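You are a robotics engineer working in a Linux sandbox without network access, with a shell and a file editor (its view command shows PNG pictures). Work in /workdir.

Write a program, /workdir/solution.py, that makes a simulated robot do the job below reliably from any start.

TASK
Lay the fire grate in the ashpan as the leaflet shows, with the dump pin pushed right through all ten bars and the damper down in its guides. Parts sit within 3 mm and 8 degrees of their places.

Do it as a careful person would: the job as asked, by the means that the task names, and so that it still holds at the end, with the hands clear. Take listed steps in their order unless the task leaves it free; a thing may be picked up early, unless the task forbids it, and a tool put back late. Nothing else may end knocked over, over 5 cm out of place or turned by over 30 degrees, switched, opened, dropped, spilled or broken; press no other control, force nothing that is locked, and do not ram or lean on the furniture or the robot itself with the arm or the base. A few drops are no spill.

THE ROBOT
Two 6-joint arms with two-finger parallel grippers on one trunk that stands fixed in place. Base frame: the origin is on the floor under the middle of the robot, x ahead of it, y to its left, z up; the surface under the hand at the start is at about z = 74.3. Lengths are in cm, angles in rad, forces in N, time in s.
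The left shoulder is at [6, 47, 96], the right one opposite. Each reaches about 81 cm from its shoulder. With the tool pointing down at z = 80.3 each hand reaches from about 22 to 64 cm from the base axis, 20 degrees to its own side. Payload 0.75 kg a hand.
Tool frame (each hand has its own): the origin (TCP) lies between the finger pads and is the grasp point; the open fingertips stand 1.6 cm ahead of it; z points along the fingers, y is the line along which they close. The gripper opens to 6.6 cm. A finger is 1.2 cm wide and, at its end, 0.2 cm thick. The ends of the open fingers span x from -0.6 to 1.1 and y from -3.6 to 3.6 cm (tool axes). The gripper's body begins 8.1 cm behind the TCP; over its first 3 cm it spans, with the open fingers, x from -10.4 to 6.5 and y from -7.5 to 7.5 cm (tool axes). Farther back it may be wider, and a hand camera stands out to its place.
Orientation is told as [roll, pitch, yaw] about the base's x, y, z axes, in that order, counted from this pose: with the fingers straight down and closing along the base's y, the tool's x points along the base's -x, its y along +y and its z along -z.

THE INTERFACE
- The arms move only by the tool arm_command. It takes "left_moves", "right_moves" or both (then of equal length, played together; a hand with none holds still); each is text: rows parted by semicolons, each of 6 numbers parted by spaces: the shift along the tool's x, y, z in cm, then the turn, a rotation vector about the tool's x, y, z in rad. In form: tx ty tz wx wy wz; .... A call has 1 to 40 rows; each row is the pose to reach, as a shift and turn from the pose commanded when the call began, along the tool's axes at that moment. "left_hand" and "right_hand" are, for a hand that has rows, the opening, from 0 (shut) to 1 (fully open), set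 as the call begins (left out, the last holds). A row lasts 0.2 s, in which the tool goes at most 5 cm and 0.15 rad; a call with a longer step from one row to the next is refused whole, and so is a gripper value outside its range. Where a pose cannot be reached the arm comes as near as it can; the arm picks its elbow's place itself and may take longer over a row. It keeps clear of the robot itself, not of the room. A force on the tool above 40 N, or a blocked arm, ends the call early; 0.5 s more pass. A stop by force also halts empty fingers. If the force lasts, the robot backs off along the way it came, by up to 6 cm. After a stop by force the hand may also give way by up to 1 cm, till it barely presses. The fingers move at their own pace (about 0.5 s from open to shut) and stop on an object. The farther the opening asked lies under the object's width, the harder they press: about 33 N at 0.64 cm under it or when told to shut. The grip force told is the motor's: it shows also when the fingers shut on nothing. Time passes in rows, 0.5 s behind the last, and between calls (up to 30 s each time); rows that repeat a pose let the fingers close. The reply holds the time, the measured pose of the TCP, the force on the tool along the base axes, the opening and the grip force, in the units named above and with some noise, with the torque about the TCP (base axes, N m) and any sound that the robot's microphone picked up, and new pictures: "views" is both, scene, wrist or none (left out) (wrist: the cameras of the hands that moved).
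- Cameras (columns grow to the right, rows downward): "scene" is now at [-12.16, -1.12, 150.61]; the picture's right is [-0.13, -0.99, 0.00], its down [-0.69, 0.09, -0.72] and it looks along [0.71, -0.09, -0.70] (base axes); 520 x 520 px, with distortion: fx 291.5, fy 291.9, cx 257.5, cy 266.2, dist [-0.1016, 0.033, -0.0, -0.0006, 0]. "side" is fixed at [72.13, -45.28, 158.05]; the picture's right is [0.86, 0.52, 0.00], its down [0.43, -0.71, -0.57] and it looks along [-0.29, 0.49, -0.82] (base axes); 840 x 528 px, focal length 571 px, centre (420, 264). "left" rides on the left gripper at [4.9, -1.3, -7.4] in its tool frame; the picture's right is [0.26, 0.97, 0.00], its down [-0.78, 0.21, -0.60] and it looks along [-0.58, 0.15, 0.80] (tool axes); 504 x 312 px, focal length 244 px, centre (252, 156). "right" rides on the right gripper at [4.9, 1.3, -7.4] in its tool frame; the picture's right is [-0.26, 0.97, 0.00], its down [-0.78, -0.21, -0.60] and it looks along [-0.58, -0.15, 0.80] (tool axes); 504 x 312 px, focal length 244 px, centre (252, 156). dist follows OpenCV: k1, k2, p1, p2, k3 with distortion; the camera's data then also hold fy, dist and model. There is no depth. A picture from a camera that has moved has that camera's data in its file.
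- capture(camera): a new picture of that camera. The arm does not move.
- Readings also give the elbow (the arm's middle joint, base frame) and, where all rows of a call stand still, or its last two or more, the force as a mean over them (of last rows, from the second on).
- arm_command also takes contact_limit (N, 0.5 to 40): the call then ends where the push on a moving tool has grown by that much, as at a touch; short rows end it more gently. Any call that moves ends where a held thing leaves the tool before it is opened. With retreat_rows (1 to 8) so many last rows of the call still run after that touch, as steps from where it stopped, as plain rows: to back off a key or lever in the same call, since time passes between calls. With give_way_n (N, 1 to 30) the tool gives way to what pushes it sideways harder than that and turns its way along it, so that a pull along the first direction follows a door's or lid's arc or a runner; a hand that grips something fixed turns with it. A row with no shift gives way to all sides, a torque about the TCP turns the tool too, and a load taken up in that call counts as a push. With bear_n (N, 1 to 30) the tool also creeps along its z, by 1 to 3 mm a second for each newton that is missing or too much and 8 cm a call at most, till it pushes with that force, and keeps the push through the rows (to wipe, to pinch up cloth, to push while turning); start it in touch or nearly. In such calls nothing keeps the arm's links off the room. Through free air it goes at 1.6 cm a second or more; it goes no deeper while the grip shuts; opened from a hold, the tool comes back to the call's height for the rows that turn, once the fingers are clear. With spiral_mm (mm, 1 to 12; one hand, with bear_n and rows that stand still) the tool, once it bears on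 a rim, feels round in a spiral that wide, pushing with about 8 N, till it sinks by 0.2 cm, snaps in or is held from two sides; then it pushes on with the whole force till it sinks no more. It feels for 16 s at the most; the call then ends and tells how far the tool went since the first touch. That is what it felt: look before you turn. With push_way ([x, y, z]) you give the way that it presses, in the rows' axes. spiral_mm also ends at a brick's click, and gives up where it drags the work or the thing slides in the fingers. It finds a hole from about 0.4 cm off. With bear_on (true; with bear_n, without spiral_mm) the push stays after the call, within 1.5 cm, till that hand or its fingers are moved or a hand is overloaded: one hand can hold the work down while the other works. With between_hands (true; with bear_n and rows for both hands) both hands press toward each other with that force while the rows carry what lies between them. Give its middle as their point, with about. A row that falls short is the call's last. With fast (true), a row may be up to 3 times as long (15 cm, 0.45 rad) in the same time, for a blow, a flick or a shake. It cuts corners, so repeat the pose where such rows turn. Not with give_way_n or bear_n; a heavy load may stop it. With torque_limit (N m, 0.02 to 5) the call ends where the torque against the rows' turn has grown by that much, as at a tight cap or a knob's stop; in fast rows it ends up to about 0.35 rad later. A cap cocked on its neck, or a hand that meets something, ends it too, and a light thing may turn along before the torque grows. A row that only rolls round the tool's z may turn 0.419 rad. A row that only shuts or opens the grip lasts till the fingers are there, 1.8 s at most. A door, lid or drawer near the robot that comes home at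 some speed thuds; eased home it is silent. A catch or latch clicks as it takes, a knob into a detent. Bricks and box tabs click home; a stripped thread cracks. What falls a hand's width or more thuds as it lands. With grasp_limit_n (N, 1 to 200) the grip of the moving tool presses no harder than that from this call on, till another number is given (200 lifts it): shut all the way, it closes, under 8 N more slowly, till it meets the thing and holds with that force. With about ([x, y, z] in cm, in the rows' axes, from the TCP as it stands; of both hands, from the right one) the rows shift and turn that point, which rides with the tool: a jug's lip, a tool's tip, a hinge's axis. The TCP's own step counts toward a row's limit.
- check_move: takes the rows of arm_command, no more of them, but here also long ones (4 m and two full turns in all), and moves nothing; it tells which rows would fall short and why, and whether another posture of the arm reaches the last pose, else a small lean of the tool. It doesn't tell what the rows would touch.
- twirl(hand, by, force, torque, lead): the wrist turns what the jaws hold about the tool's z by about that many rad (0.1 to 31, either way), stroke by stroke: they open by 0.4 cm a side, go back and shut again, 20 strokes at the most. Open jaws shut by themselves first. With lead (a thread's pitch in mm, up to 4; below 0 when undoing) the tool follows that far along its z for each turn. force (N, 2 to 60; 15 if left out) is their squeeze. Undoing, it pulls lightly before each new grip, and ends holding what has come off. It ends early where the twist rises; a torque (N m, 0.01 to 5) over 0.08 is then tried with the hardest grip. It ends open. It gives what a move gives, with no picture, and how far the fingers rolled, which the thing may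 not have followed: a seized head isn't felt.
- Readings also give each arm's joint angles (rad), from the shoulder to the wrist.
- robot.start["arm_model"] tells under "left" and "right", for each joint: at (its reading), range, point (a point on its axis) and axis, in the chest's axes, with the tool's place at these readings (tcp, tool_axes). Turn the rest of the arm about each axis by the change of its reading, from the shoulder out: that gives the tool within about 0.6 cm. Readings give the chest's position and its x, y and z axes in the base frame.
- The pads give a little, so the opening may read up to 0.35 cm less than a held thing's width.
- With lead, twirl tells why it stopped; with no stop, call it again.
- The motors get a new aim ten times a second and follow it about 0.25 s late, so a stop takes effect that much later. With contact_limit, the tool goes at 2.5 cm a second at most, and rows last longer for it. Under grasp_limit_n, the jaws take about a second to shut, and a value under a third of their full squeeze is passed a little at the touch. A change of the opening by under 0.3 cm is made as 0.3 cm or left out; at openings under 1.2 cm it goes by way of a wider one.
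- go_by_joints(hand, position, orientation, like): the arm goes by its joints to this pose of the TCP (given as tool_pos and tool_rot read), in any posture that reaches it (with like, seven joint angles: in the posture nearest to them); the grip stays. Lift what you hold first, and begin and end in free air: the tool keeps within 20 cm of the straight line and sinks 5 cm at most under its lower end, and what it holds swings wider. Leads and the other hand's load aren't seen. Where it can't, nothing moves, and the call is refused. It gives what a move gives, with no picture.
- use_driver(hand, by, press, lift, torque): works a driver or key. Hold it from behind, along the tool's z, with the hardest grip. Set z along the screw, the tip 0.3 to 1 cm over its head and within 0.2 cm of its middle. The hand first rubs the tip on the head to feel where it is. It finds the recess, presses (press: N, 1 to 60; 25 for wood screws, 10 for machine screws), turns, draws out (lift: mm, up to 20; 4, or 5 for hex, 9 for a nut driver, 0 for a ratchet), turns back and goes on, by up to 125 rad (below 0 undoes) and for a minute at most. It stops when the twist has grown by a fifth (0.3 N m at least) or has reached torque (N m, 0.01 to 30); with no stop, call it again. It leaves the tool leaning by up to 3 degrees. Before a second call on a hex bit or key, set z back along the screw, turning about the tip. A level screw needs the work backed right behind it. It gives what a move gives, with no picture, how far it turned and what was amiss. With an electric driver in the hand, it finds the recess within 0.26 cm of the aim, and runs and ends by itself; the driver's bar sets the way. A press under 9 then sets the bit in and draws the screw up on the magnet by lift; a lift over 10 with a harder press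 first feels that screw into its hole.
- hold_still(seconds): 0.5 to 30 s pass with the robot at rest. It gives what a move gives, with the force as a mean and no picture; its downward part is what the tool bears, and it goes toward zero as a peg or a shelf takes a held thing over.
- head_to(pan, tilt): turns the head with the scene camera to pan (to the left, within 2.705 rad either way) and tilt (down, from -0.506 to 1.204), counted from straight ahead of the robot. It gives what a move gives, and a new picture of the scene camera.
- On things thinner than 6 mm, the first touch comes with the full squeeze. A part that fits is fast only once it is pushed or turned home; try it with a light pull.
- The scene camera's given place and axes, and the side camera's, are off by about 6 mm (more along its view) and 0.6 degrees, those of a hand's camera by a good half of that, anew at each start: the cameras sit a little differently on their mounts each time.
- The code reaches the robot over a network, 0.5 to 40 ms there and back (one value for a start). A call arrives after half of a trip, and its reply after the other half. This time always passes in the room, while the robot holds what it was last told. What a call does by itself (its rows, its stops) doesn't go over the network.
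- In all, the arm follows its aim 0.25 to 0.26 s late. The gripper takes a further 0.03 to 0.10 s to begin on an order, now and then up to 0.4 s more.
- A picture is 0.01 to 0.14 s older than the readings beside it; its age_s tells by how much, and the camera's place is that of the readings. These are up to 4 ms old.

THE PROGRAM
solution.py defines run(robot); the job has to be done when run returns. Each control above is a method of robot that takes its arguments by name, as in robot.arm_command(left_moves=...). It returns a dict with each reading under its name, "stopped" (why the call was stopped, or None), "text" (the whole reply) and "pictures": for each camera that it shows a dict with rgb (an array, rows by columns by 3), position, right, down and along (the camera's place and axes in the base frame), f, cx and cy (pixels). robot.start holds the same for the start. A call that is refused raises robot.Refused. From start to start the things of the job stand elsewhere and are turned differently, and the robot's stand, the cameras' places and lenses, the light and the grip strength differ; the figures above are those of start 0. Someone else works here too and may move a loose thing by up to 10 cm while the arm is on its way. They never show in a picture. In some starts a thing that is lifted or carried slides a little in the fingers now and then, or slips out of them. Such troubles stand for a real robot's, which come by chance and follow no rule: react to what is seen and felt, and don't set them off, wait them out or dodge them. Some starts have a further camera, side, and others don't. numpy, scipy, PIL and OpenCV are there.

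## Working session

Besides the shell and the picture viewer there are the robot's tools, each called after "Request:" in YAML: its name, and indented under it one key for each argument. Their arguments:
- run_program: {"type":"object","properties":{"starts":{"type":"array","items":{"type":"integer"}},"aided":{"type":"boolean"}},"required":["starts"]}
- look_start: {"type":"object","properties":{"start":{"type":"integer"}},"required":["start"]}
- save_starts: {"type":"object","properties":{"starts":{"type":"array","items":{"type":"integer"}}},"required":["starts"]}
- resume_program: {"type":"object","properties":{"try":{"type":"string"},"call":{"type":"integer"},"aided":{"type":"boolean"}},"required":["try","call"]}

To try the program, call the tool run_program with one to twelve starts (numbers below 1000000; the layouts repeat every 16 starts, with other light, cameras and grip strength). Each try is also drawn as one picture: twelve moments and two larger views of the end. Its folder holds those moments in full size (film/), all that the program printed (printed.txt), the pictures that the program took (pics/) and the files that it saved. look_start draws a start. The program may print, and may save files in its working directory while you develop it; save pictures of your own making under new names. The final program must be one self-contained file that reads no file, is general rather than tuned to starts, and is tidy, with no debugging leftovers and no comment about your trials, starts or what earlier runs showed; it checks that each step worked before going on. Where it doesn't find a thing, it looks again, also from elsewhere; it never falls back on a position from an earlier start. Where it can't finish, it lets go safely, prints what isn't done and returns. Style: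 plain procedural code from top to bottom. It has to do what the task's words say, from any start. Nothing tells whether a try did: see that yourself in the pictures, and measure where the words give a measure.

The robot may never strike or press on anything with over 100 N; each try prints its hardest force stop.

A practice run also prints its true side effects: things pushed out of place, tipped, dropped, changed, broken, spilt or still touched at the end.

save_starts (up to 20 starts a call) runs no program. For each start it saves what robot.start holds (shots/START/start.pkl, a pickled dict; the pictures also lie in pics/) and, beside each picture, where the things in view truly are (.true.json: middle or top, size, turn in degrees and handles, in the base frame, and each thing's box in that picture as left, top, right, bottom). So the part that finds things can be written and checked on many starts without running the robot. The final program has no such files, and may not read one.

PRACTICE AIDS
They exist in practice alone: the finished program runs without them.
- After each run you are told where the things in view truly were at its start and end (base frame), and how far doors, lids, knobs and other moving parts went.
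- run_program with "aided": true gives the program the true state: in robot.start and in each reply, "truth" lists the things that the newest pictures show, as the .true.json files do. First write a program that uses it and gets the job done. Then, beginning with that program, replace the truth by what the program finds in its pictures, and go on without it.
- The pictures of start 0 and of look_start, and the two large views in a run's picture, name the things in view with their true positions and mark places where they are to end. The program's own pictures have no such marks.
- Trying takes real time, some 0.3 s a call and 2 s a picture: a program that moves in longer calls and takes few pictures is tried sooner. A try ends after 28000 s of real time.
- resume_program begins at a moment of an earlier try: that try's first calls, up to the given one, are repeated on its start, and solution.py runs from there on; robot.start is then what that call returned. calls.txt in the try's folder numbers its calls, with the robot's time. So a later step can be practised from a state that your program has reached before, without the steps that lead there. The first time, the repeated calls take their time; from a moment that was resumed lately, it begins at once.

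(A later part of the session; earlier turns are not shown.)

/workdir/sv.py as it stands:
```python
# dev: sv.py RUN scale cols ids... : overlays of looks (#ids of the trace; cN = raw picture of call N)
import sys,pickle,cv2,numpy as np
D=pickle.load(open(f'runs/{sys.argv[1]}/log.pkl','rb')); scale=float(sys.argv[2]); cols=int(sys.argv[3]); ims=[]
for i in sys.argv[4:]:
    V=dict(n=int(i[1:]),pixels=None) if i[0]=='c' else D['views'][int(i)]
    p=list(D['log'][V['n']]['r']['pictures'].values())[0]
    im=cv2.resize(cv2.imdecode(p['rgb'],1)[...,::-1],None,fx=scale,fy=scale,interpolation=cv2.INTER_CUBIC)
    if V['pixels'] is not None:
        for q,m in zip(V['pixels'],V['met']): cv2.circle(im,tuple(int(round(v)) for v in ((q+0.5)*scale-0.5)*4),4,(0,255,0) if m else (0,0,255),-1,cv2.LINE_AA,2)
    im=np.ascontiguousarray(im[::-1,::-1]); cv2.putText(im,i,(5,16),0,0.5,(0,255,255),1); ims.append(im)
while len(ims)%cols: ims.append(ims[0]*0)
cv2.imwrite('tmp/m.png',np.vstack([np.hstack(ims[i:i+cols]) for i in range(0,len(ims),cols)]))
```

Request:
run_program:
  starts: [1,2,6,4]
  aided: true

```text
start 1: the program ran to its end; ended at 869 s after 501 calls; force stops 0; side effects: none; picture: runs/020_start1/film.png
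truly, at the start (base frame, cm): notched bearer middle [58.5, 13.5, 77.4], turned -90.0 degrees; notched bearer middle [58.5, -13.5, 77.4], turned -90.0 degrees; fire bar middle [46.0, 12.8, 76.7], turned -90.0 degrees; fire bar middle [46.0, 15.7, 76.7], turned -90.0 degrees; fire bar middle [46.0, 18.6, 76.7], turned -90.0 degrees; fire bar middle [46.0, 21.5, 76.7], turned -90.0 degrees; fire bar middle [46.0, 24.4, 76.7], turned -90.0 degrees; fire bar middle [46.0, -12.8, 76.7], turned -90.0 degrees; fire bar middle [46.0, -15.7, 76.7], turned -90.0 degrees; fire bar middle [46.0, -18.6, 76.7], turned -90.0 degrees; fire bar middle [46.0, -21.5, 76.7], turned -90.0 degrees; fire bar middle [46.0, -24.4, 76.7], turned -90.0 degrees; damper middle [30.8, -11.3, 76.0], turned 93.0 degrees; dump pin middle [33.4, 13.5, 77.2], turned 0.0 degrees; safety valve middle [40.5, 31.5, 76.9], turned -90.0 degrees; grease cup middle [32.5, 31.5, 75.8], turned -90.0 degrees
truly, at the end (base frame, cm): notched bearer middle [42.0, 0.0, 79.6], turned -90.0 degrees; notched bearer middle [50.0, 0.1, 79.6], turned -89.0 degrees; fire bar middle [46.0, 2.5, 81.3], turned -89.0 degrees; fire bar middle [46.1, 0.9, 81.3], turned -89.0 degrees; fire bar middle [45.9, 4.2, 81.3], turned -89.0 degrees; fire bar middle [45.8, 5.9, 81.3], turned -89.0 degrees; fire bar middle [45.8, 7.5, 81.3], turned -90.0 degrees; fire bar middle [46.1, -0.8, 81.3], turned -89.0 degrees; fire bar middle [46.1, -2.5, 81.3], turned -89.0 degrees; fire bar middle [46.0, -4.1, 81.3], turned -89.0 degrees; fire bar middle [46.0, -5.8, 81.3], turned -89.0 degrees; fire bar middle [46.0, -7.4, 81.3], turned -89.0 degrees; damper middle [38.0, -0.1, 78.2], turned -90.0 degrees; dump pin middle [46.0,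 0.1, 81.2], turned 1.0 degrees; engine lamp middle [32.3, 45.0, 77.3], turned -90.0 degrees; grease cup middle [32.5, 38.5, 75.8], turned -90.0 degrees
right 0:0.87/848 1:0.94/240 2:0.77/97 3:0.92/275 4:0.89/273 5:0.94/218 6:0.82/245 7:0.98/138 8:1.00/17 9:1.00/17 10:0.95/22 11:1.00/42 12:0.64/42 13:0.94/78 14:0.07/212
left 0:0.86/906 1:0.83/106 2:0.89/340 3:0.86/7 4:1.00/9 5:0.96/24 6:0.97/36 7:0.59/37 8:0.95/273 9:0.91/304 10:0.82/281 11:0.93/166 12:0.97/110 13:0.93/176 14:0.00/0
search damper 14 True [-16.134 -11.331   0.898  -0.607  -0.028  -3.035] [(223, 997, -0.03), (207, 1008, -0.03), (162, 950, -0.57), (141, 964, -0.56)]
bearer 1 True 2.4 rr [ 0.02 -0.02  0.02]
bearer 2 True 2.4 ll [-0.01  0.    0.02]
bar 3 True 1.8 rr [0.03 0.   0.01]
bar 4 True 2.1 rr [ 0.02  0.04 -0.01]
bar 5 True 1.8 rr [-0.03  0.03 -0.  ]
bar 6 True 1.7 rr [-0.02  0.02  0.  ]
bar 7 True 2.1 rr [-0.03  0.01 -0.  ]
bar 8 False 3.7 ll 
search bar 8 True [ 0.004 12.795  1.171  0.005  0.041  3.139] [(224, 773, -0.05), (218, 773, -0.05), (218, 770, -0.05), (217, 770, -0.05)]
bar 9 True 2.6 ll [ 0.01  0.04 -0.02]
bar 8 True 3.1 ll [ 0.02 -0.01  0.01]
bar 10 True 2.0 ll [-0.04  0.02 -0.  ]
bar 11 True 1.9 ll [-0.02  0.02 -0.01]
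bar 12 True 2.2 ll [-0.02  0.01 -0.01]
pin 13 True 0.4 rr [ 0.   -0.09  0.  ]
damper 14 True 8.8 rl [-0.03 -0.02  0.03]
The grate is laid, the pin pushed through and the damper down.

start 2: the program ran to its end; ended at 1215 s after 592 calls; force stops 0; side effects: none; picture: runs/020_start2/film.png
truly, at the start (base frame, cm): notched bearer middle [58.5, 8.5, 77.4], turned -90.0 degrees; notched bearer middle [58.5, -18.5, 77.4], turned -90.0 degrees; fire bar middle [46.0, 7.8, 76.7], turned -90.0 degrees; fire bar middle [46.0, 10.7, 76.7], turned -90.0 degrees; fire bar middle [46.0, 13.6, 76.7], turned -90.0 degrees; fire bar middle [46.0, 16.5, 76.7], turned -90.0 degrees; fire bar middle [46.0, 19.4, 76.7], turned -90.0 degrees; fire bar middle [46.0, -17.8, 76.7], turned -90.0 degrees; fire bar middle [46.0, -20.7, 76.7], turned -90.0 degrees; fire bar middle [46.0, -23.6, 76.7], turned -90.0 degrees; fire bar middle [46.0, -26.5, 76.7], turned -90.0 degrees; fire bar middle [46.0, -29.4, 76.7], turned -90.0 degrees; damper middle [27.9, -19.4, 75.7], turned -40.0 degrees; dump pin middle [33.4, 8.5, 77.2], turned 0.0 degrees; ashpan middle [45.6, -5.0, 79.0], turned -90.0 degrees; grate kit board middle [46.0, -5.0, 75.9], turned -90.0 degrees
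truly, at the end (base frame, cm): notched bearer middle [42.1, -5.3, 79.6], turned -89.0 degrees; notched bearer middle [50.2, -5.1, 79.6], turned -89.0 degrees; fire bar middle [46.2, -4.3, 81.3], turned -89.0 degrees; fire bar middle [46.1, -2.7, 81.3], turned -89.0 degrees; fire bar middle [45.9, 0.7, 81.3], turned -88.0 degrees; fire bar middle [46.0, -1.0, 81.3], turned -88.0 degrees; fire bar middle [46.0, 2.3, 81.3], turned -89.0 degrees; fire bar middle [46.2, -6.0, 81.3], turned -89.0 degrees; fire bar middle [46.2, -7.6, 81.3], turned -89.0 degrees; fire bar middle [46.2, -9.3, 81.3], turned -89.0 degrees; fire bar middle [46.2, -11.0, 81.3], turned -89.0 degrees; fire bar middle [46.3, -12.6, 81.3], turned -89.0 degrees; damper middle [37.3, -7.6, 77.0], turned -110.0 degrees; dump pin middle [46.1, -5.1, 81.2], turned 2.0 degrees; engine lamp middle [32.3, 40.0, 77.3], turned -90.0 degrees; grease cup middle [32.5, 33.5, 75.8], turned -90.0 degrees
right 0:0.89/873 1:0.94/295 2:0.78/121 3:0.92/262 4:0.94/263 5:0.95/238 6:0.87/239 7:0.99/142 8:1.00/19 9:1.00/17 10:0.95/20 11:0.97/31 12:0.61/31 13:0.92/92 14:0.05/210
left 0:0.84/941 1:0.75/117 2:0.88/351 3:1.00/13 4:0.92/12 5:0.96/25 6:1.00/50 7:0.64/55 8:0.89/273 9:0.86/269 10:0.82/287 11:0.85/186 12:0.94/112 13:0.91/198 14:0.00/0
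search damper 14 True [-18.982 -14.435   0.779   0.455  -2.188   1.346] [(279, 651, 0.09), (279, 651, 0.09), (210, 652, 0.43), (210, 652, 0.43)]
bearer 1 True 1.2 rr [ 0.05 -0.01  0.02]
bearer 2 False 3.2 ll 
search bearer 2 True [12.578 13.532  1.882 -0.001 -0.024  0.002] [(367, 1609, -0.1), (367, 1610, -0.1), (0, 287, -1.0), (0, 292, -1.22)]
bearer 2 True 3.1 ll [-0.03  0.    0.01]
bar 3 True 1.4 rr [ 0.01 -0.01  0.05]
bar 4 True 2.0 rr [ 0.01 -0.01  0.02]
bar 5 True 1.7 rr [-0.03 -0.03  0.02]
bar 6 True 1.8 rr [-0.01 -0.02 -0.  ]
bar 7 True 2.0 rr [-0.01  0.02 -0.01]
bar 8 False 5.3 ll 
search bar 8 True [ 0.008 12.758  1.131  0.008  0.049  3.136] [(171, 649, -0.11), (170, 648, -0.1), (170, 648, -0.1), (170, 648, -0.1)]
bar 9 False 4.3 ll 
search bar 9 True [ 0.004 15.668  1.172 -0.03   0.004 -0.003] [(185, 698, -0.06), (184, 693, -0.06), (183, 691, -0.06), (183, 693, -0.06)]
bar 8 True 5.2 ll [-0.01  0.04 -0.  ]
bar 10 False 4.2 ll 
search bar 10 True [ 0.01  18.587  1.167 -0.014  0.004 -0.002] [(188, 686, -0.06), (187, 684, -0.06), (187, 684, -0.06), (187, 684, -0.06)]
bar 9 True 4.1 ll [0.02 0.01 0.  ]
bar 11 True 3.3 ll [-0.06  0.05  0.  ]
bar 10 True 3.4 ll [-0.08  0.04 -0.01]
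bar 12 True 2.7 ll [-0.    0.    0.01]
pin 13 True 0.5 rr [ 0.   -0.11  0.  ]
damper 14 False 8.4 rl 
search damper 14 True [-8.669 -2.554  0.508  0.291  1.479 -0.265] [(355, 852, -0.07), (353, 849, -0.07), (274, 744, -0.54), (274, 744, -0.54)]
no plan damper
search damper 14 True [-8.65  -2.602  0.479  0.289  1.473 -0.265] [(358, 827, -0.07), (358, 827, -0.07), (341, 832, -0.1), (282, 725, -0.57)]
no plan damper
Not done, still to be put in: damper x 1

start 6: the program ran to its end; ended at 870 s after 527 calls; force stops 2, the hardest at 40 N; side effects: none; picture: runs/020_start6/film.png
truly, at the start (base frame, cm): notched bearer middle [58.5, 8.5, 77.4], turned -90.0 degrees; notched bearer middle [58.5, -18.5, 77.4], turned -90.0 degrees; fire bar middle [46.0, 7.8, 76.7], turned -90.0 degrees; fire bar middle [46.0, 10.7, 76.7], turned -90.0 degrees; fire bar middle [46.0, 13.6, 76.7], turned -90.0 degrees; fire bar middle [46.0, 16.5, 76.7], turned -90.0 degrees; fire bar middle [46.0, 19.4, 76.7], turned -90.0 degrees; fire bar middle [46.0, -17.8, 76.7], turned -90.0 degrees; fire bar middle [46.0, -20.7, 76.7], turned -90.0 degrees; fire bar middle [46.0, -23.6, 76.7], turned -90.0 degrees; fire bar middle [46.0, -26.5, 76.7], turned -90.0 degrees; fire bar middle [46.0, -29.4, 76.7], turned -90.0 degrees; damper middle [30.6, -15.3, 76.2], turned 120.0 degrees; dump pin middle [33.4, 8.5, 77.2], turned 0.0 degrees; ashpan middle [45.6, -5.0, 79.0], turned -90.0 degrees; grease cup middle [32.5, 26.5, 75.8], turned -90.0 degrees
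truly, at the end (base frame, cm): notched bearer middle [42.0, -5.0, 79.6], turned -90.0 degrees; notched bearer middle [50.1, -4.9, 79.6], turned -90.0 degrees; fire bar middle [46.0, -4.1, 81.3], turned -90.0 degrees; fire bar middle [46.1, -2.5, 81.3], turned -89.0 degrees; fire bar middle [46.1, -0.8, 81.3], turned -89.0 degrees; fire bar middle [46.0, 0.8, 81.3], turned -89.0 degrees; fire bar middle [46.0, 2.5, 81.3], turned -89.0 degrees; fire bar middle [46.0, -5.8, 81.3], turned -89.0 degrees; fire bar middle [46.0, -7.5, 81.3], turned -89.0 degrees; fire bar middle [46.1, -9.1, 81.3], turned -90.0 degrees; fire bar middle [46.1, -10.8, 81.3], turned -90.0 degrees; fire bar middle [46.1, -12.4, 81.3], turned -89.0 degrees; damper middle [38.0, -4.9, 78.2], turned -90.0 degrees; dump pin middle [46.0, -4.9, 81.2], turned 1.0 degrees; engine lamp middle [32.3, 40.0, 77.3], turned -90.0 degrees; grease cup middle [32.5, 33.5, 75.8], turned -90.0 degrees
right 0:0.88/879 1:0.95/264 2:0.82/147 3:0.93/229 4:0.91/274 5:0.85/281 6:0.95/187 7:0.95/126 8:0.86/7 9:0.80/5 10:0.95/22 11:1.00/44 12:0.85/48 13:0.88/85 14:0.08/227
left 0:0.89/1012 1:0.89/91 2:0.92/303 3:1.00/8 4:1.00/8 5:0.96/25 6:1.00/52 7:0.70/60 8:0.98/279 9:0.91/267 10:0.92/296 11:0.91/181 12:0.99/136 13:0.85/199 14:0.00/0
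search damper 14 True [-16.194 -10.59    1.31   -0.776  -0.471  -2.549] [(395, 957, -0.05), (394, 958, -0.05), (280, 938, -0.6), (279, 938, -0.6)]
bearer 1 True 1.3 rr [0.05 0.05 0.04]
bearer 2 True 3.1 ll [-0.03  0.03  0.02]
bar 3 True 1.4 rr [-0.05 -0.   -0.02]
bar 4 True 1.7 rr [-0.03  0.07 -0.  ]
bar 5 True 1.2 rr [-0.01  0.01 -0.01]
bar 6 True 1.5 rr [-0.01  0.01  0.  ]
bar 7 True 2.0 rr [0.02 0.07 0.01]
bar 8 True 5.3 ll [-0.02  0.03 -0.02]
bar 9 True 4.2 ll [ 0.01 -0.01 -0.01]
bar 10 True 2.7 ll [0.01 0.   0.01]
bar 11 True 2.5 ll [-0.02  0.01  0.01]
bar 12 True 2.4 ll [ 0.01  0.   -0.  ]
pin 13 True 0.5 rr [ 0.01 -0.12  0.  ]
damper 14 False 9.5 lr [ 0.28 -1.16  1.45]
damper 14 True 0.2 rr [-0.04  0.03 -0.01]
The grate is laid, the pin pushed through and the damper down.

start 4: the program ran to its end; ended at 1314 s after 672 calls; force stops 10, the hardest at 40 N; side effects: none; picture: runs/020_start4/film.png
truly, at the start (base frame, cm): notched bearer middle [68.5, 18.5, 77.4], turned -90.0 degrees; notched bearer middle [68.5, -8.5, 77.4], turned -90.0 degrees; fire bar middle [56.0, 17.8, 76.7], turned -90.0 degrees; fire bar middle [56.0, 20.7, 76.7], turned -90.0 degrees; fire bar middle [56.0, 23.6, 76.7], turned -90.0 degrees; fire bar middle [56.0, 26.5, 76.7], turned -90.0 degrees; fire bar middle [56.0, 29.4, 76.7], turned -90.0 degrees; fire bar middle [56.0, -7.8, 76.7], turned -90.0 degrees; fire bar middle [56.0, -10.7, 76.7], turned -90.0 degrees; fire bar middle [56.0, -13.6, 76.7], turned -90.0 degrees; fire bar middle [56.0, -16.5, 76.7], turned -90.0 degrees; fire bar middle [56.0, -19.4, 76.7], turned -90.0 degrees; damper middle [37.5, -2.6, 75.1], turned -110.0 degrees; dump pin middle [43.4, 18.5, 77.2], turned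 0.0 degrees; grease cup middle [42.5, 36.5, 75.8], turned -90.0 degrees; safety valve middle [50.5, 36.5, 76.9], turned -90.0 degrees
truly, at the end (base frame, cm): notched bearer middle [60.0, 5.1, 79.6], turned -90.0 degrees; notched bearer middle [52.1, 5.1, 79.6], turned -90.0 degrees; fire bar middle [56.0, 2.6, 81.3], turned -91.0 degrees; fire bar middle [56.0, 5.9, 81.3], turned -90.0 degrees; fire bar middle [56.2, 7.6, 81.3], turned -90.0 degrees; fire bar middle [56.1, 9.3, 81.3], turned -90.0 degrees; fire bar middle [56.1, 10.9, 81.3], turned -90.0 degrees; fire bar middle [56.1, 4.3, 81.3], turned -90.0 degrees; fire bar middle [56.0, 1.0, 81.3], turned -90.0 degrees; fire bar middle [56.0, -0.7, 81.3], turned -90.0 degrees; fire bar middle [56.0, -2.3, 81.3], turned -90.0 degrees; fire bar middle [56.0, 12.6, 81.3], turned 90.0 degrees; damper middle [56.0, 20.1, 77.5], turned 179.0 degrees; dump pin middle [56.1, 5.2, 81.2], turned 0.0 degrees; grease cup middle [42.5, 43.5, 75.8], turned -90.0 degrees; grease cup middle [42.5, 36.5, 75.8], turned -90.0 degrees
right 0:0.93/880 1:0.95/452 2:0.74/94 3:0.98/230 4:0.94/248 5:0.89/278 6:0.89/243 7:0.99/163 8:0.90/10 9:1.00/8 10:1.00/16 11:0.97/60 12:0.70/71 13:0.96/55 14:0.09/212
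left 0:0.89/998 1:0.86/102 2:0.92/318 3:1.00/7 4:1.00/8 5:0.96/27 6:1.00/51 7:0.76/63 8:0.96/276 9:0.91/268 10:0.95/281 11:0.98/153 12:0.99/113 13:0.94/201 14:0.00/0
search damper 14 True [-18.286  -7.905   0.548  -0.061  -1.279  -0.412] [(377, 818, -0.06), (377, 818, -0.06), (304, 807, -0.41), (304, 807, -0.41)]
bearer 2 True 3.4 ll [0.02 0.04 0.02]
bearer 1 True 7.8 rr [ 0.02 -0.05  0.03]
bar 3 True 5.3 rr [0.   0.02 0.01]
bar 8 True 5.2 ll [-0.09 -0.02  0.04]
bar 4 True 6.0 rr [-0.04  0.03 -0.01]
bar 5 True 4.9 rr [ 0.01  0.04 -0.  ]
bar 6 True 3.8 rr [ 0.04  0.05 -0.01]
bar 9 True 4.2 ll [-0.02  0.02  0.01]
bar 10 False 3.7 ll 
bar 10 True 3.7 ll [-0.03  0.01  0.02]
bar 11 True 2.7 ll [-0.02  0.02  0.04]
bar 12 True 3.5 ll [-0.03  0.03  0.02]
bar 7 True 7.5 rl [-0.    0.08  0.01]
pin 13 True 0.5 rr [ 0.01 -0.11  0.01]
damper 14 False 11.1 rl 
search damper 14 True [-7.829 -2.155  1.746 -0.256 -0.94  -0.476] [(285, 876, -0.15), (281, 879, -0.15), (198, 837, -0.59), (197, 837, -0.59)]
damper 14 False 4.8 ll 
set down damper 14
damper 14 False 2.3 ll 
search damper 14 True [-9.483 -0.205 10.945 -0.617  1.106  0.397] [(247, 651, -0.07), (247, 651, -0.07), (225, 631, 0.42), (225, 631, 0.42)]
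set down damper 14
search damper 14 True [ 0.007 15.075  0.93   1.221  1.205 -1.219] [(430, 937, 0.01), (430, 938, 0.01), (355, 836, -0.45), (355, 836, -0.45)]
no plan damper
search damper 14 True [ 0.002 15.072  0.932  1.221  1.204 -1.219] [(429, 929, 0.02), (429, 928, 0.02), (351, 829, -0.45), (351, 829, -0.45)]
no plan damper
Not done, still to be put in: damper x 1
```

View /workdir/runs/020_start1/film.png

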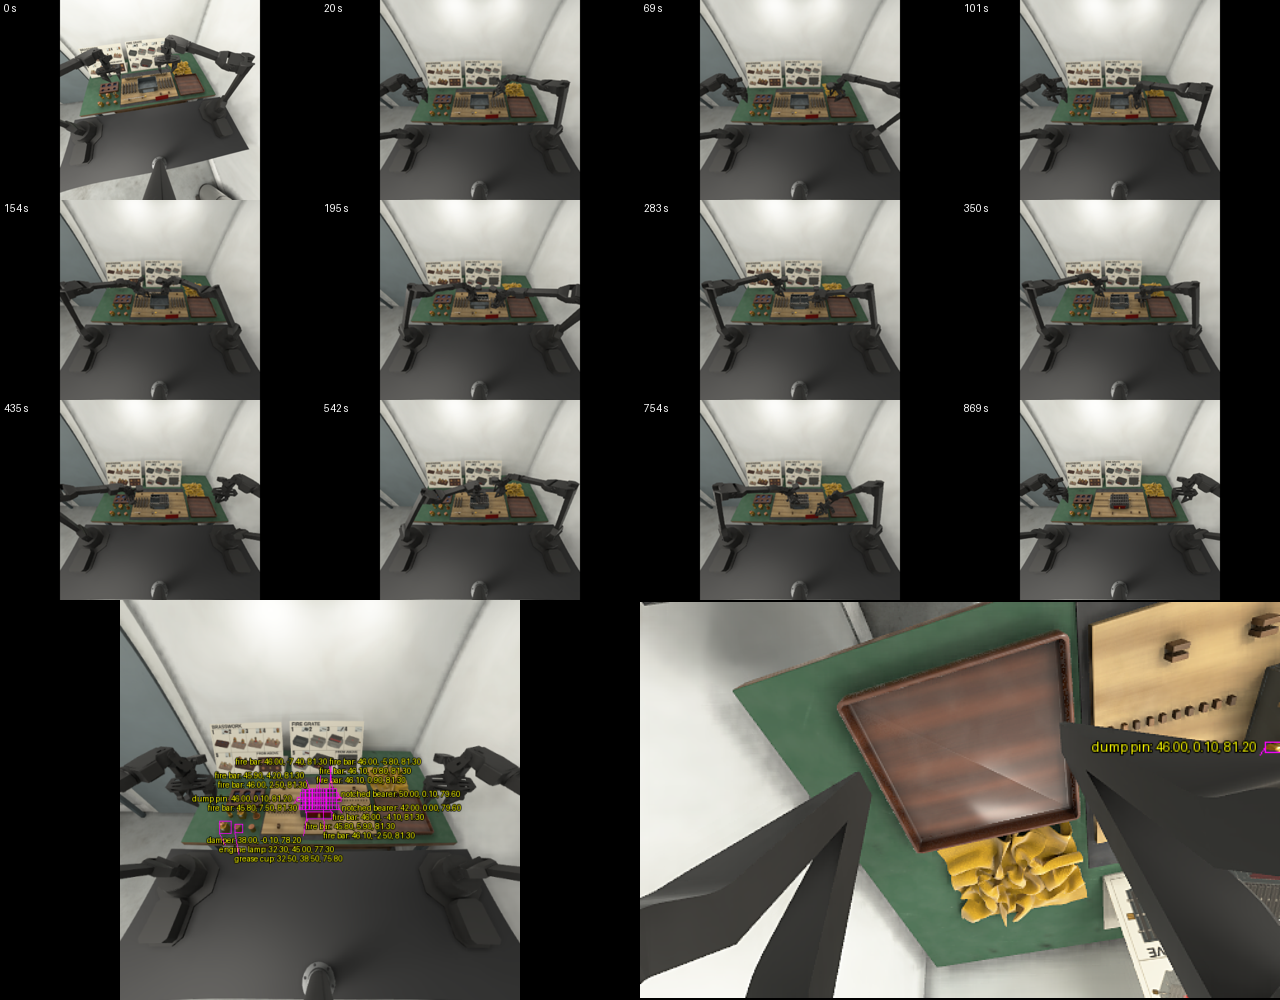

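```bash
cd /workdir; n=$(grep -n "MARK pin 13 lifted" runs/020_start2/trace.txt | cut -d: -f1); tail -n +$((n+50)) runs/020_start2/trace.txt | cut -c1-220 | head -75
```

```text
508 lr lay/push_pin/spot LOOK 507 #238  [-0.   -0.01  0.  ] [-0.04  0.03  0.01] 0:79/216 2:69/33 3:93/128 4:90/126 5:94/123 6:87/151 7:89/147 8:91/136 9:94/117 10:96/29 11:89/85 13:70/27 14:90/30
508       moved pin 13 to [-0.015  0.096  5.797 -0.003 -0.262  0.002] truth-est [ 0.02  0.   -0.1 ]
508 MARK stock cpu 293
509 r grasp/travel/go_to 11 tip [-18.62 -15.38   3.49] miss [-0.13 -0.16 -0.22] [ 0  5  2 -4  1 11] o 5.59 t 971.2 
510 r lay/grasp/spot LOOK 510 #240  [-0.07  0.01 -0.01] 0:100/33 14:94/115
511 r lay/grasp/glide 4 tip [-18.66 -14.96   1.75] miss [0.02 0.01 0.03] [  0  -1   1   7  -2 -13] o 5.59 t 973.3 
512 r lay/grasp/spot LOOK 512 #241  [-0.01  0.03 -0.  ] 0:100/20 14:95/120
513 r lay/grasp/glide 3 tip [-18.46 -14.36   0.52] miss [-0.08 -0.08 -0.05] [ -2   0   5  25  -1 -27] o 5.59 t 975.2 
514 r assemble/lay/grasp open 0 -> 4.33 force 29.6
515 r lay/lift/glide 7 tip [-18.79 -14.39   4.09] miss [0.34 0.16 0.4 ] [  0  -8  -9 -29   4  34] o 4.33 t 979.1 
516 r lift/holding/spot LOOK 516 #242  [ 0.01  0.   -0.02] 0:94/50 14:93/109
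516       held damper 14 at [-19.279 -14.381   4.393   0.479  -2.176   1.339] change [ 0.036 -0.006  0.083  0.     0.006 -0.   ] truth-est [-0.05 -0.04  0.05]
516 MARK damper 14 lifted cpu 296
517 l hand_over/park/go_to 20 tip [-19.37  44.83  25.72] miss [ 0.07  0.19 -0.75] [-6 28  4 -4  1  2] o 6.61 t 985.8 
519 r carry/travel/go_to 32 tip [-4.1   4.31 15.71] miss [-0.14  0.02  0.03] [0 1 0 2 7 5] o 4.33 t 994.3 
520 r hand_over/holding/spot LOOK 520 #243  [-0.01  0.    0.01] 14:90/111
520       held damper 14 at [-3.869  3.841 15.533 -0.9    0.865 -0.829] change [-0.021 -0.002  0.015  0.     0.     0.   ] truth-est [ 0.1  -0.06 -0.01]
521 l grasp/travel/go_to 17 tip [-3.91 10.41 18.78] miss [-0.09 -0.24  0.13] [ 3  4 -7  5  7  1] o 2.89 t 998.9 
522 l hand_over/grasp/spot LOOK 522 #244  [-0.02  0.01  0.02] 0:87/143 2:70/24 3:95/20 4:90/20 8:100/25 9:100/28 10:98/63 11:100/57 12:97/68 14:81/80
522       held damper 14 at [-3.774  3.865 15.545 -0.9    0.861 -0.828] change [ 0.01  -0.001 -0.007 -0.001  0.001 -0.003] truth-est [ 0.1  -0.08 -0.02]
523 l hand_over/grasp/glide 7 tip [-4.07  7.64 17.4 ] miss [-0.08  0.02 -0.08] [ 2 -3  5 -2 -6  2] o 2.89 t 1001.6 
524 l hand_over/grasp/spot LOOK 524 #245  [ 0.01 -0.   -0.01] 0:84/159 1:72/22 2:74/31 8:100/21 9:92/25 10:98/67 11:100/60 12:97/93 13:86/23 14:86/79
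524       held damper 14 at [-3.755  3.899 15.585 -0.899  0.861 -0.828] change [-0.021 -0.001 -0.001  0.     0.001  0.001] truth-est [ 0.09 -0.11 -0.06]
525 l hand_over/grasp/glide 4 tip [-4.21  6.39 16.46] miss [-0.04 -0.04  0.05] [ 1 -1  0  1  0 -4] o 2.89 t 1003.9 
526 l hand_over/grasp/spot LOOK 526 #246  [ 0.02 -0.03  0.02] 0:83/168 1:75/24 2:56/30 3:100/21 4:95/22 8:100/22 9:84/25 10:97/70 11:96/65 12:80/96 13:88/25 14:82/84
526       held damper 14 at [-3.724  3.914 15.599 -0.898  0.861 -0.828] change [-0.02   0.001  0.005  0.    -0.001  0.   ] truth-est [ 0.05 -0.13 -0.08]
527 l hand_over/grasp/glide 3 tip [-4.29  5.22 15.75] miss [-0.04 -0.03  0.03] [ 1  0  1  2  0 -5] o 2.89 t 1005.9 
528 l lay/hand_over/grasp open 0 -> 1.29 force 29.5
529 r assemble/lay/hand_over open 5.6 -> 5.62 force 0.1
530 r lay/hand_over/glide 10 tip [-3.46 -0.64 19.32] miss [ 0.05 -0.03 -0.38] [  2   2   7   2 -12  -1] o 5.62 t 1011.7 
532 rl hand_over/holding/spot LOOK 531 #247  [ 0.01 -0.04  0.01] [-0.02  0.01  0.  ] 0:83/176 1:77/27 !2:48/25 3:92/25 4:96/26 5:100/22 6:100/21 7:95/20 8:96/26 9:82/29 10:95/82 11:98/54 12:86/105 13:91/24 14:90/194
532       held damper 14 at [-3.596  3.738 15.429 -0.888  0.888 -0.845] change [-0.076 -0.02   0.132  0.009  0.033  0.006] truth-est [-0.    0.04 -0.02]
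534 l carry/travel/go_to 37 tip [-9.73  0.11  7.15] miss [0.19 0.08 0.21] [ -1   8 -15  -7  16  -7] o 1.29 t 1023.9 
535 r post_watcher/travel/go_to 7 tip [ -9.9  -13.26  15.09] miss [-0.16 -0.07 -0.52] [ 0 12 -1 -3  8  1] o 6.61 t 1026.4 
537 rl lower_in/holding/spot LOOK 536 #249  [-0.02  0.01  0.02] [-0.04 -0.    0.05] 0:83/345 2:91/59 3:97/47 4:96/51 5:100/53 6:98/58 7:100/73 8:100/45 9:100/42 10:96/31 11:97/36 12:80/31 !13:45/22 14:93/152
537       held damper 14 at [-8.201 -0.138  7.262 -0.009 -0.    -0.011] change [ 0.026  0.006  0.041 -0.001 -0.01   0.002] truth-est [0.05 0.03 0.04]
538 l lower_in/steer/glide 2 tip [-9.    0.21  7.07] miss [ 0.09 -0.04  0.05] [-1  2 -3 -4  0  0] o 1.29 t 1029.1 
540 rl lower_in/holding/spot LOOK 539 #251  [-0. -0.  0.] [-0.01  0.01  0.  ] 0:83/331 2:93/60 3:100/46 4:98/50 5:98/54 6:98/58 7:96/75 8:97/44 9:100/41 10:100/29 11:100/34 12:84/32 13:72/22 14:91/162
540       held damper 14 at [-7.422  0.051  7.127 -0.001  0.002  0.003] change [ 0.003  0.001  0.005 -0.001 -0.    -0.   ] truth-est [ 0.07 -0.05 -0.03]
541 l lower_in/steer/glide 2 tip [-8.5   0.1   6.85] miss [0.1  0.06 0.01] [ -2  -8  16  -5 -11  13] o 1.29 t 1031.3 
542 l lower_in/steer/glide 3 tip [-8.39  0.18  5.89] miss [-0.05 -0.03 -0.42] [ -1   8  -9  10  -2 -14] o 1.29 t 1032.9 
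544 rl lower_in/holding/spot LOOK 543 #253  [-0. -0. -0.] [-0.01  0.01 -0.02] 0:87/310 2:90/64 3:100/46 4:97/49 5:100/52 6:98/57 7:100/66 8:97/44 9:100/41 10:100/29 11:100/34 12:91/34 13:54/22 14:55/154
544       held damper 14 at [-6.824  0.027  6.003 -0.01  -0.039  0.005] change [-0.     0.     0.002  0.     0.004 -0.   ] truth-est [-0.03 -0.02  0.04]
545 EVENT arm_command stopped in row 9 (left hand): the held thing left the tool; the commanded pose is now the measured one None
545 l lower_in/steer/glide 7 tip [-8.17  0.19  2.76] miss [-0.37 -0.04 -0.04] [ 6  1 -1  5  7  1] o 0.0 t 1037.0 ('STOP', [])
547 r free_arm/park/go_to 23 tip [-19.36 -35.07  25.05] miss [ 0.04  0.01 -0.08] [-2  1  2  2 -4  0] o 6.61 t 1043.6 
549 l take_stock/free_arm/glide 11 tip [-8.33  0.29  7.15] miss [ 0.18 -0.13  0.64] [ -3 -11  -3   2  -2   2] o 0.0 t 1047.5 
551 l free_arm/park/go_to 29 tip [-19.4   45.12  25.46] miss [ 0.09 -0.09 -0.48] [-2 17  4  5 -6 -3] o 0.0 t 1055.2 
552 MARK search damper 14 cpu 306
553 r look_at/travel/go_to 19 tip [-3.   -9.41 15.04] miss [-0.08  0.17  0.11] [ 2  0 -2  6  2 -3] o 6.61 t 1060.9 
554 r take_stock/search/views_round LOOK 554 #255  [-0.14  0.19  0.02] 0:89/217 1:88/26 2:54/24 3:94/37 4:94/55 5:93/76 6:93/83 7:86/110 8:100/32 9:96/33 10:97/36 11:97/34 12:97/36 13:69/23
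556 r look_at/travel/go_to 21 tip [-16.26   2.66  14.9 ] miss [ 0.02 -0.01  0.  ] [ 0 -2  3 -2 -4  6] o 6.61 t 1067.7 
557 r take_stock/search/views_round LOOK 557 #256  [ 0.02  0.07 -0.05] 0:68/230 3:75/29 4:96/27 5:90/33 6:94/34 8:96/33 9:90/22 10:100/26 11:84/26 12:96/28 13:95/21
558 r look_at/travel/go_to 15 tip [-14.85  -9.59  12.93] miss [-0.07 -0.2  -0.59] [ -5  13   1   8   5 -16] o 6.61 t 1072.2 
559 r take_stock/search/views_round LOOK 559 #257  [-0.03  0.01  0.01] 0:59/192 3:94/35 4:94/36 5:93/30 8:97/34 9:100/35 10:96/32 11:97/34 12:92/26
561 r look_at/travel/go_to 27 tip [-3.79  2.48 17.97] miss [ 0.04 -0.13  0.04] [-2 -1  0  0  4 -1] o 6.61 t 1080.0 
562 r take_stock/search/views_round LOOK 562 #258  [-0.04  0.07  0.  ] 0:89/168 1:79/48 2:88/44 3:84/51 4:73/38 5:94/52 6:95/41 7:92/39 8:90/77 9:94/36 10:98/68 11:93/63 12:85/20 13:79/29
565 r look_at/travel/go_to 44 tip [-8.42 -4.56  9.9 ] miss [-0.02 -0.03 -0.16] [-1  5 -3  4  4 -1] o 6.61 t 1099.0 
566 r take_stock/search/views_round LOOK 566 #259  [-0.02  0.06 -0.02] 0:68/150 2:79/43 3:94/75 4:96/81 5:94/57 6:90/31 7:85/20 8:98/76 9:100/63 10:100/41 11:100/53 12:81/32
568 r look_at/travel/go_to 24 tip [-12.35  -1.86   9.18] miss [-0.02 -0.04  0.02] [ 1 -4  7 -3 -6  2] o 6.61 t 1106.4 
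569 r take_stock/search/views_round LOOK 569 #260  [-0.03  0.02 -0.03] 0:72/249 1:87/41 2:62/43 3:100/41 4:90/32 5:85/55 6:80/52 7:96/31 8:91/34 9:90/51 10:95/44 11:93/48 12:88/25 13:57/21
570 r look_at/travel/go_to 6 tip [-12.26  -3.83   9.03] miss [ 0.04 -0.01  0.16] [ -3   2 -10   5  13   1] o 6.61 t 1109.1 
571 r take_stock/search/views_round LOOK 571 #261  [0.02 0.05 0.  ] 0:71/296 3:86/52 4:96/54 8:93/46 9:95/48 10:97/46 11:93/47 12:95/41
571 MARK stock cpu 332
571 MARK search damper 14 cpu 342
572 r look_at/travel/go_to 13 tip [ -5.18 -11.86  15.6 ] miss [ 0.    0.03 -0.45] [ 2 11 -2 -2 -2 -1] o 6.61 t 1137.5 
573 r take_stock/search/views_round LOOK 573 #262  [-0.03 -0.    0.01] 0:93/217 1:88/25 2:90/20 3:95/22 4:96/31 5:94/54 6:95/74 7:93/95 8:100/24 9:100/24 10:96/27 11:96/27 12:100/27 13:76/21
575 r look_at/travel/go_to 22 tip [-18.44   0.29  14.93] miss [ 0.03 -0.05 -0.02] [-3 -2  4  4 -4  1] o 6.61 t 1144.3 
576 r take_stock/search/views_round LOOK 576 #263  [ 0.03 -0.01 -0.  ] 0:68/212 3:91/24 4:92/26 5:96/25 6:96/28 7:100/25 9:95/23 10:100/26 11:95/24
577 r look_at/travel/go_to 15 tip [-16.89 -12.21  12.84] miss [-0.13 -0.06 -0.54] [ 0 14  1  5  1 -7] o 6.61 t 1148.8 
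578 r take_stock/search/views_round LOOK 578 #264  [-0.02 -0.01  0.01] 0:70/161 3:96/33 4:96/33 5:100/32 6:96/30 8:100/31 9:93/30 10:96/30 11:96/30 12:88/27
580 r look_at/travel/go_to 25 tip [-6.61  0.42 17.94] miss [0.04 0.05 0.07] [  1   5 -12  -4   9  -3] o 6.61 t 1156.1 
581 r take_stock/search/views_round LOOK 581 #265  [-0.03  0.01  0.01] 0:86/154 1:75/49 2:100/34 3:70/34 4:91/36 5:60/33 6:97/46 7:97/37 8:86/30 9:98/61 10:83/91 11:97/67 13:81/22
584 r look_at/travel/go_to 41 tip [-8.37 -4.51  9.8 ] miss [-0.04 -0.09 -0.1 ] [-2  2  0  6  3 -8] o 6.61 t 1174.8 
585 r take_stock/search/views_round LOOK 585 #266  [0.01 0.02 0.03] 0:72/156 2:92/41 3:98/76 4:97/80 5:91/57 6:68/32 7:85/20 8:100/77 9:100/64 10:100/41 11:100/53 12:81/32
```

```bash
cd /workdir; python sv.py 020_start2 2 2 251 252 253 254; n=$(grep -n "MARK pin 13 lifted" runs/020_start6/trace.txt | cut -d: -f1); tail -n +$((n+52)) runs/020_start6/trace.txt | cut -c1-220 | head -85
```

```text
418       held pin 13 at [-0.031 -0.687  5.77  -0.007 -0.265  0.002] change [ 0.008  0.002 -0.007  0.     0.    -0.   ] 
419 r push_pin/steer/glide 3 tip [ 0.26 -9.92  5.31] miss [-0.11  0.57 -0.07] [ 10   5  -4   4 -10   7] o 1.47 t 660.2 
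421 r lay/push_pin/let_go open 2.22 -> 2.17 force 0.1
422 r push_pin/let_go/glide 5 tip [ -0.53 -10.77   7.93] miss [ 0.08 -0.09  0.17] [-2 -4  1 -1  0  4] o 2.17 t 664.8 
423 r look_at/travel/go_to 16 tip [ -2.27 -10.44  12.63] miss [-0.05  0.08 -0.06] [ 1  3 -3  2  3 -3] o 6.56 t 669.4 
426 lr lay/push_pin/spot LOOK 425 #200  [-0.01  0.01 -0.  ] [-0.03  0.01 -0.02] 0:83/348 1:73/30 2:79/87 3:95/48 4:97/77 5:88/103 6:96/127 7:95/140 8:95/61 9:93/64 10:91/59 11:94/38 13:79/39
426       moved pin 13 to [ 0.008  0.119  5.766 -0.001 -0.263  0.004] 
426 MARK stock cpu 170
427 l grasp/travel/go_to 17 tip [-16.73  -5.05   3.27] miss [-0.   -0.13  0.09] [ 1  1 -3  5  1  0] o 2.02 t 680.9 
428 l lay/grasp/spot LOOK 428 #202  [-0.03 -0.01  0.01] 14:91/103
429 l lay/grasp/glide 4 tip [-16.84  -6.57   2.5 ] miss [-0.16  0.08 -0.11] [ 1  0  1 -9  3  5] o 2.02 t 682.9 
430 l lay/grasp/spot LOOK 430 #203  [-0.02  0.01 -0.02] 14:93/111
431 l lay/grasp/glide 3 tip [-17.24  -7.61   1.42] miss [ 0.03 -0.01  0.16] [-2 -1  0  4  5  4] o 2.02 t 684.8 
432 l assemble/lay/grasp open 0 -> 0.23 force 32.3
433 l lay/lift/glide 7 tip [-17.43  -7.63   5.49] miss [ 0.21 -0.08 -0.04] [-2  5 -8 -4  0  2] o 0.23 t 688.6 
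434 l lift/holding/spot LOOK 434 #204  [-0.   -0.01  0.02] 14:97/70
434       held damper 14 at [-16.431 -10.627   5.287  -0.796  -0.455  -2.555] change [ 0.007  0.02   0.073 -0.005  0.015 -0.004] 
434 MARK damper 14 lifted cpu 176
435 r hand_over/park/go_to 15 tip [-19.41 -35.42  25.41] miss [ 0.13  0.26 -0.61] [ 9 27  1  0 -4 13] o 6.56 t 694.3 
436 l carry/travel/go_to 20 tip [-3.18  5.58 12.83] miss [0.03 0.11 0.12] [-1 -5  6  2 -4  8] o 0.23 t 699.6 
437 l hand_over/holding/spot LOOK 437 #205  [-0.01 -0.01  0.05] 0:91/57 3:96/62 4:98/53 5:100/37 6:100/36 7:100/35 8:97/69 9:98/60 10:98/56 11:97/42 12:91/23 14:88/54
437       held damper 14 at [-4.051  2.638 11.866 -0.753  0.099  2.576] change [-0.03   0.005  0.062  0.     0.009 -0.002] 
438 r grasp/travel/go_to 17 tip [-4.29 -0.97 16.91] miss [ 0.25 -0.29  0.3 ] [-7 -6  0 -4  4 -7] o 2.86 t 704.8 
439 r hand_over/grasp/spot LOOK 439 #206  [-0.    0.01  0.  ] 0:94/175 2:80/67 3:97/42 4:87/63 5:94/52 6:91/49 7:75/69 8:70/37 9:100/41 10:94/38 11:96/27 12:85/20 13:83/30 14:89/132
439       held damper 14 at [-4.119  2.794 11.747 -0.737  0.127  2.571] change [-0.037 -0.012 -0.087  0.002 -0.024  0.001] 
440 r hand_over/grasp/glide 6 tip [-3.52  0.89 14.87] miss [ 0.04 -0.06 -0.01] [-2  1 -2 -1  4  2] o 2.86 t 707.4 
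441 r hand_over/grasp/spot LOOK 441 #207  [-0.01 -0.    0.  ] 0:97/107 2:70/54 3:85/35 4:93/45 5:87/58 6:77/68 7:100/41 8:89/38 9:82/47 10:100/42 11:96/25 13:60/20 14:85/171
441       held damper 14 at [-4.105  2.847 11.68  -0.733  0.122  2.572] change [ 0.003 -0.007 -0.003  0.002  0.001 -0.   ] 
442 r hand_over/grasp/glide 4 tip [-3.18  1.87 13.58] miss [ 0.03 -0.01 -0.  ] [ 0  0  1  2 -2 -5] o 2.86 t 709.9 
443 r hand_over/grasp/spot LOOK 443 #208  [0.01 0.   0.01] 0:90/82 2:76/43 4:97/46 5:86/68 6:97/47 8:76/34 9:92/42 10:93/48 11:93/31 14:84/196
443       held damper 14 at [-4.105  2.879 11.626 -0.732  0.116  2.573] change [ 0.009 -0.006 -0.017  0.002  0.004  0.   ] 
444 r hand_over/grasp/glide 3 tip [-2.9   2.82 12.38] miss [ 0.02 -0.05  0.08] [ -3  -3   7  23  -4 -25] o 2.86 t 712.6 
445 r lay/hand_over/grasp open 0 -> 1.3 force 32.9
446 l assemble/lay/hand_over open 2.0 -> 2.03 force 0.0
447 l lay/hand_over/glide 10 tip [-4.14  9.67 17.67] miss [-0.11 -0.09 -0.65] [  4  13  -3 -10   0   6] o 2.03 t 718.6 
449 lr hand_over/holding/spot LOOK 448 #209  [-0.   -0.02  0.03] [-0.    0.02 -0.  ] 0:82/113 2:69/23 3:97/76 4:91/86 5:91/97 6:100/49 7:96/29 8:87/90 9:93/86 10:91/67 11:96/56 12:91/24 14:90/287
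449       held damper 14 at [-4.005  3.05  11.539 -0.732  0.114  2.573] change [-0.008  0.007 -0.015 -0.    -0.001  0.   ] 
451 l carry/travel/go_to 27 tip [-19.19  45.11  25.21] miss [ 0.05  0.13 -0.06] [-7 10 -5  1  8 -4] o 2.03 t 728.5 
454 r carry/travel/go_to 50 tip [-9.47 -0.32  7.64] miss [ 0.12 -0.2  -0.09] [-4 -1  5  2 -1 -4] o 1.3 t 741.9 
455 l post_watcher/travel/go_to 18 tip [-4.74 13.01 15.52] miss [-0.31 -0.19  0.11] [ 8 -8  8 -4 -7  4] o 6.59 t 746.7 
457 lr lower_in/holding/spot LOOK 456 #211  [0.01 0.03 0.01] [ 0.03 -0.04  0.  ] 0:89/228 1:80/26 2:81/32 3:97/49 4:100/50 5:100/52 6:98/52 7:100/52 8:94/51 9:91/58 10:93/81 11:97/82 12:95/73 14:94/288
457       held damper 14 at [-8.079  0.149  7.512  0.    -0.002  0.002] change [-0.    -0.001  0.023 -0.003 -0.004 -0.003] 
458 r lower_in/steer/glide 2 tip [-8.65 -0.67  6.95] miss [-0.07  0.18  0.32] [ 4 -8  4 -4 -3  3] o 1.3 t 748.8 
459 r lower_in/steer/settle 1 tip [-8.68 -0.33  7.03] miss [-0.02 -0.15  0.12] [ -1   3  -7   0  13 -12] o 1.3 t 750.0 
460 r lower_in/steer/settle 1 tip [-8.62 -0.38  7.15] miss [-0.09 -0.11  0.02] [-1 -4  5  6  2  4] o 1.3 t 751.1 
461 r lower_in/steer/settle 1 tip [-8.68 -0.46  7.2 ] miss [-0.   -0.04  0.01] [ 0  3 -5  0  5  3] o 1.3 t 752.3 
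463 lr lower_in/holding/spot LOOK 462 #213  [-0.02 -0.    0.01] [-0.   -0.01 -0.01] 0:87/234 1:81/27 2:74/31 3:100/47 4:100/48 5:100/50 6:98/52 7:100/51 8:100/46 9:100/54 10:100/75 11:95/72 12:95/72 14:92/266
463       held damper 14 at [-7.311  0.036  7.123 -0.013 -0.02   0.009] change [-0.002  0.    -0.003 -0.001 -0.001  0.   ] 
464 r lower_in/steer/glide 1 tip [-8.34 -0.38  7.15] miss [ 0.12 -0.11 -0.13] [-1 -3 13 -4 -9  9] o 1.3 t 754.3 
465 r lower_in/steer/glide 4 tip [-8.3  -0.39  6.21] miss [ 0.03 -0.11 -0.58] [-1 13 -5  0 -1 -5] o 1.3 t 756.0 
467 lr lower_in/holding/spot LOOK 466 #215  [-0.01 -0.    0.  ] [-0.03 -0.01  0.  ] 0:87/272 1:85/27 2:73/26 3:100/46 4:100/49 5:100/52 6:96/53 7:98/52 8:100/46 9:100/54 10:100/74 11:88/72 12:95/72 14:78/271
467       held damper 14 at [-6.949  0.103  6.18   0.013 -0.029 -0.01 ] change [ 0.001  0.003  0.002  0.003 -0.015  0.003] 
468 EVENT arm_command stopped in row 5 (right hand): the force on the tool passed its limit at 40 N (the readings are from after the stop); the commanded pose is now the measured one None
469 r lower_in/steer/glide 3 tip [-8.26 -0.69  5.34] miss [-0.09  0.18 -0.17] [  2  -3   7   5 -12   0] o 1.31 t 759.9 
470 r lower_in/steer/glide 1 tip [-8.25 -0.68  5.34] miss [-0.11  0.17 -0.17] [ 3  5 -5  1 -2  3] o 1.31 t 761.0 
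471 EVENT arm_command stopped in row 3 (right hand): the force on the tool passed its limit at 40 N (the readings are from after the stop); the commanded pose is now the measured one None
472 r lower_in/steer/glide 1 tip [-8.25 -0.68  5.32] miss [-0.1   0.17 -0.15] [ -1   6 -15  14   3 -11] o 1.31 t 763.3 
473 r lower_in/steer/glide 1 tip [-8.26 -0.66  5.34] miss [-0.1   0.15 -0.17] [  6   1   8 -10  -9   8] o 1.31 t 764.4 
475 lr lower_in/holding/spot LOOK 474 #217  [-0.   -0.01  0.  ] [-0.02 -0.04 -0.01] 0:89/251 1:85/27 2:85/21 3:100/50 4:100/51 5:100/54 6:98/54 7:96/54 8:98/50 9:87/63 10:80/82 11:87/77 12:97/72 !14:25/261
475       held damper 14 at [-6.913 -0.192  5.243  0.002  0.007 -0.005] change [-0.003  0.001 -0.01   0.     0.002  0.   ] 
475 lr lower_in/holding/spot LOOK 474 #219  [-0.   -0.01  0.  ] [-0.02 -0.04 -0.01] 0:89/270 1:85/27 2:85/21 3:100/51 4:98/53 5:100/55 6:98/55 7:96/55 8:97/49 9:94/59 10:98/65 11:95/70 12:97/72 14:79/240
475       held damper 14 at [-6.978 -0.219  5.281  0.149  0.002 -0.012] change [-0.057  0.046 -0.051  0.122  0.001  0.084] 
476 r lay/lower_in/let_go open 2.06 -> 2.11 force 0.0
477 r lower_in/let_go/glide 5 tip [-10.08   1.59   6.62] miss [ 0.19 -0.32  0.32] [-5  1 -8 -4 17 -4] o 2.11 t 770.0 
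479 lr lay/lower_in/spot LOOK 478 #221 NOT TAKEN [-0. -0.  0.] [-0. -0.  0.] 0:67/392 1:85/27 2:85/21 3:100/41 4:100/43 5:97/45 6:97/46 7:93/48 8:92/41 9:90/42 10:93/62 11:97/67 12:95/72 !14:24/149
479 lr lay/lower_in/spot LOOK 478 #223  [ 0. -0.  0.] [ 0.02 -0.    0.  ] 0:74/390 1:85/27 2:85/21 3:100/40 4:100/43 5:97/45 6:97/46 7:93/48 8:100/38 9:100/38 10:95/61 11:97/67 12:95/72 14:73/123
479       moved damper 14 to [-6.707 -1.157  4.138  0.104  0.02  -0.061] 
482 r free_arm/park/go_to 45 tip [-19.3  -35.12  25.01] miss [ 0.03 -0.08 -0.2 ] [-10   9   0   7   1  -8] o 2.11 t 786.8 
484 l free_arm/park/go_to 18 tip [-19.17  45.22  25.58] miss [-0.   -0.01 -0.44] [ 0 20  0  1  5  4] o 6.59 t 792.1 
485 MARK stock cpu 194
486 r grasp/travel/go_to 20 tip [-8.87 -1.3   6.69] miss [ 0.04 -0.02  0.28] [-2 -7  3  2 -1 -3] o 2.91 t 798.4 
487 r lay/grasp/spot LOOK 487 #225  [-0.   -0.01 -0.03] 0:87/185 1:77/22 2:61/21 3:95/43 4:92/54 5:90/42 6:96/29 14:76/109
487       moved damper 14 to [-7.104 -0.127  5.174  0.173 -0.069 -0.021] 
488 r lay/grasp/glide 3 tip [-9.12 -0.32  6.31] miss [ 0.17  0.03 -0.01] [-1  4 -6 -6  3  0] o 2.91 t 800.7 
489 r lay/grasp/spot LOOK 489 #226  [ 0.02  0.   -0.01] 0:88/184 3:97/34 4:95/43 5:100/29 8:95/23 14:92/103
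490 r lay/grasp/glide 3 tip [-8.33 -0.1   5.14] miss [-0.17  0.05 -0.16] [ 2  2  2  5 -3 -2] o 2.91 t 802.9 
491 r lay/grasp/settle 1 tip [-8.34  0.01  5.14] miss [-0.15 -0.09 -0.15] [ 0  2  0 10  5 -4] o 2.91 t 804.0 
492 r lay/grasp/settle 1 tip [-8.46 -0.01  4.93] miss [-0.02 -0.04  0.05] [ 1 -2  1 -3  2  2] o 2.91 t 805.2 
493 r assemble/lay/grasp open 0 -> 1.3 force 33.1
494 r lay/lift/glide 14 tip [-8.6  -0.21 12.45] miss [0.13 0.17 0.44] [ 2 -5 -4 -8  0  7] o 1.3 t 810.5 
495 r lift/holding/spot LOOK 495 #227  [ 0.   -0.02 -0.02] 0:82/262 2:58/36 4:85/21 9:85/20 11:100/25 12:96/25 14:67/80
495       held damper 14 at [-7.245 -0.279 12.686  0.208 -0.056 -0.014] change [ 0.027  0.007  0.025 -0.033  0.008  0.007] 
495 MARK damper 14 lifted cpu 197
496 r carry/travel/go_to 4 tip [-9.3   0.06  7.41] miss [-0.04 -0.07 -0.1 ] [ 0  2  0  0  2 -5] o 1.3 t 812.9 
498 l post_watcher/travel/go_to 23 tip [-12.69  13.93  12.1 ] miss [-0.08 -0.04  0.05] [ 4 -3  1 -4 -4  7] o 6.59 t 819.5 
```

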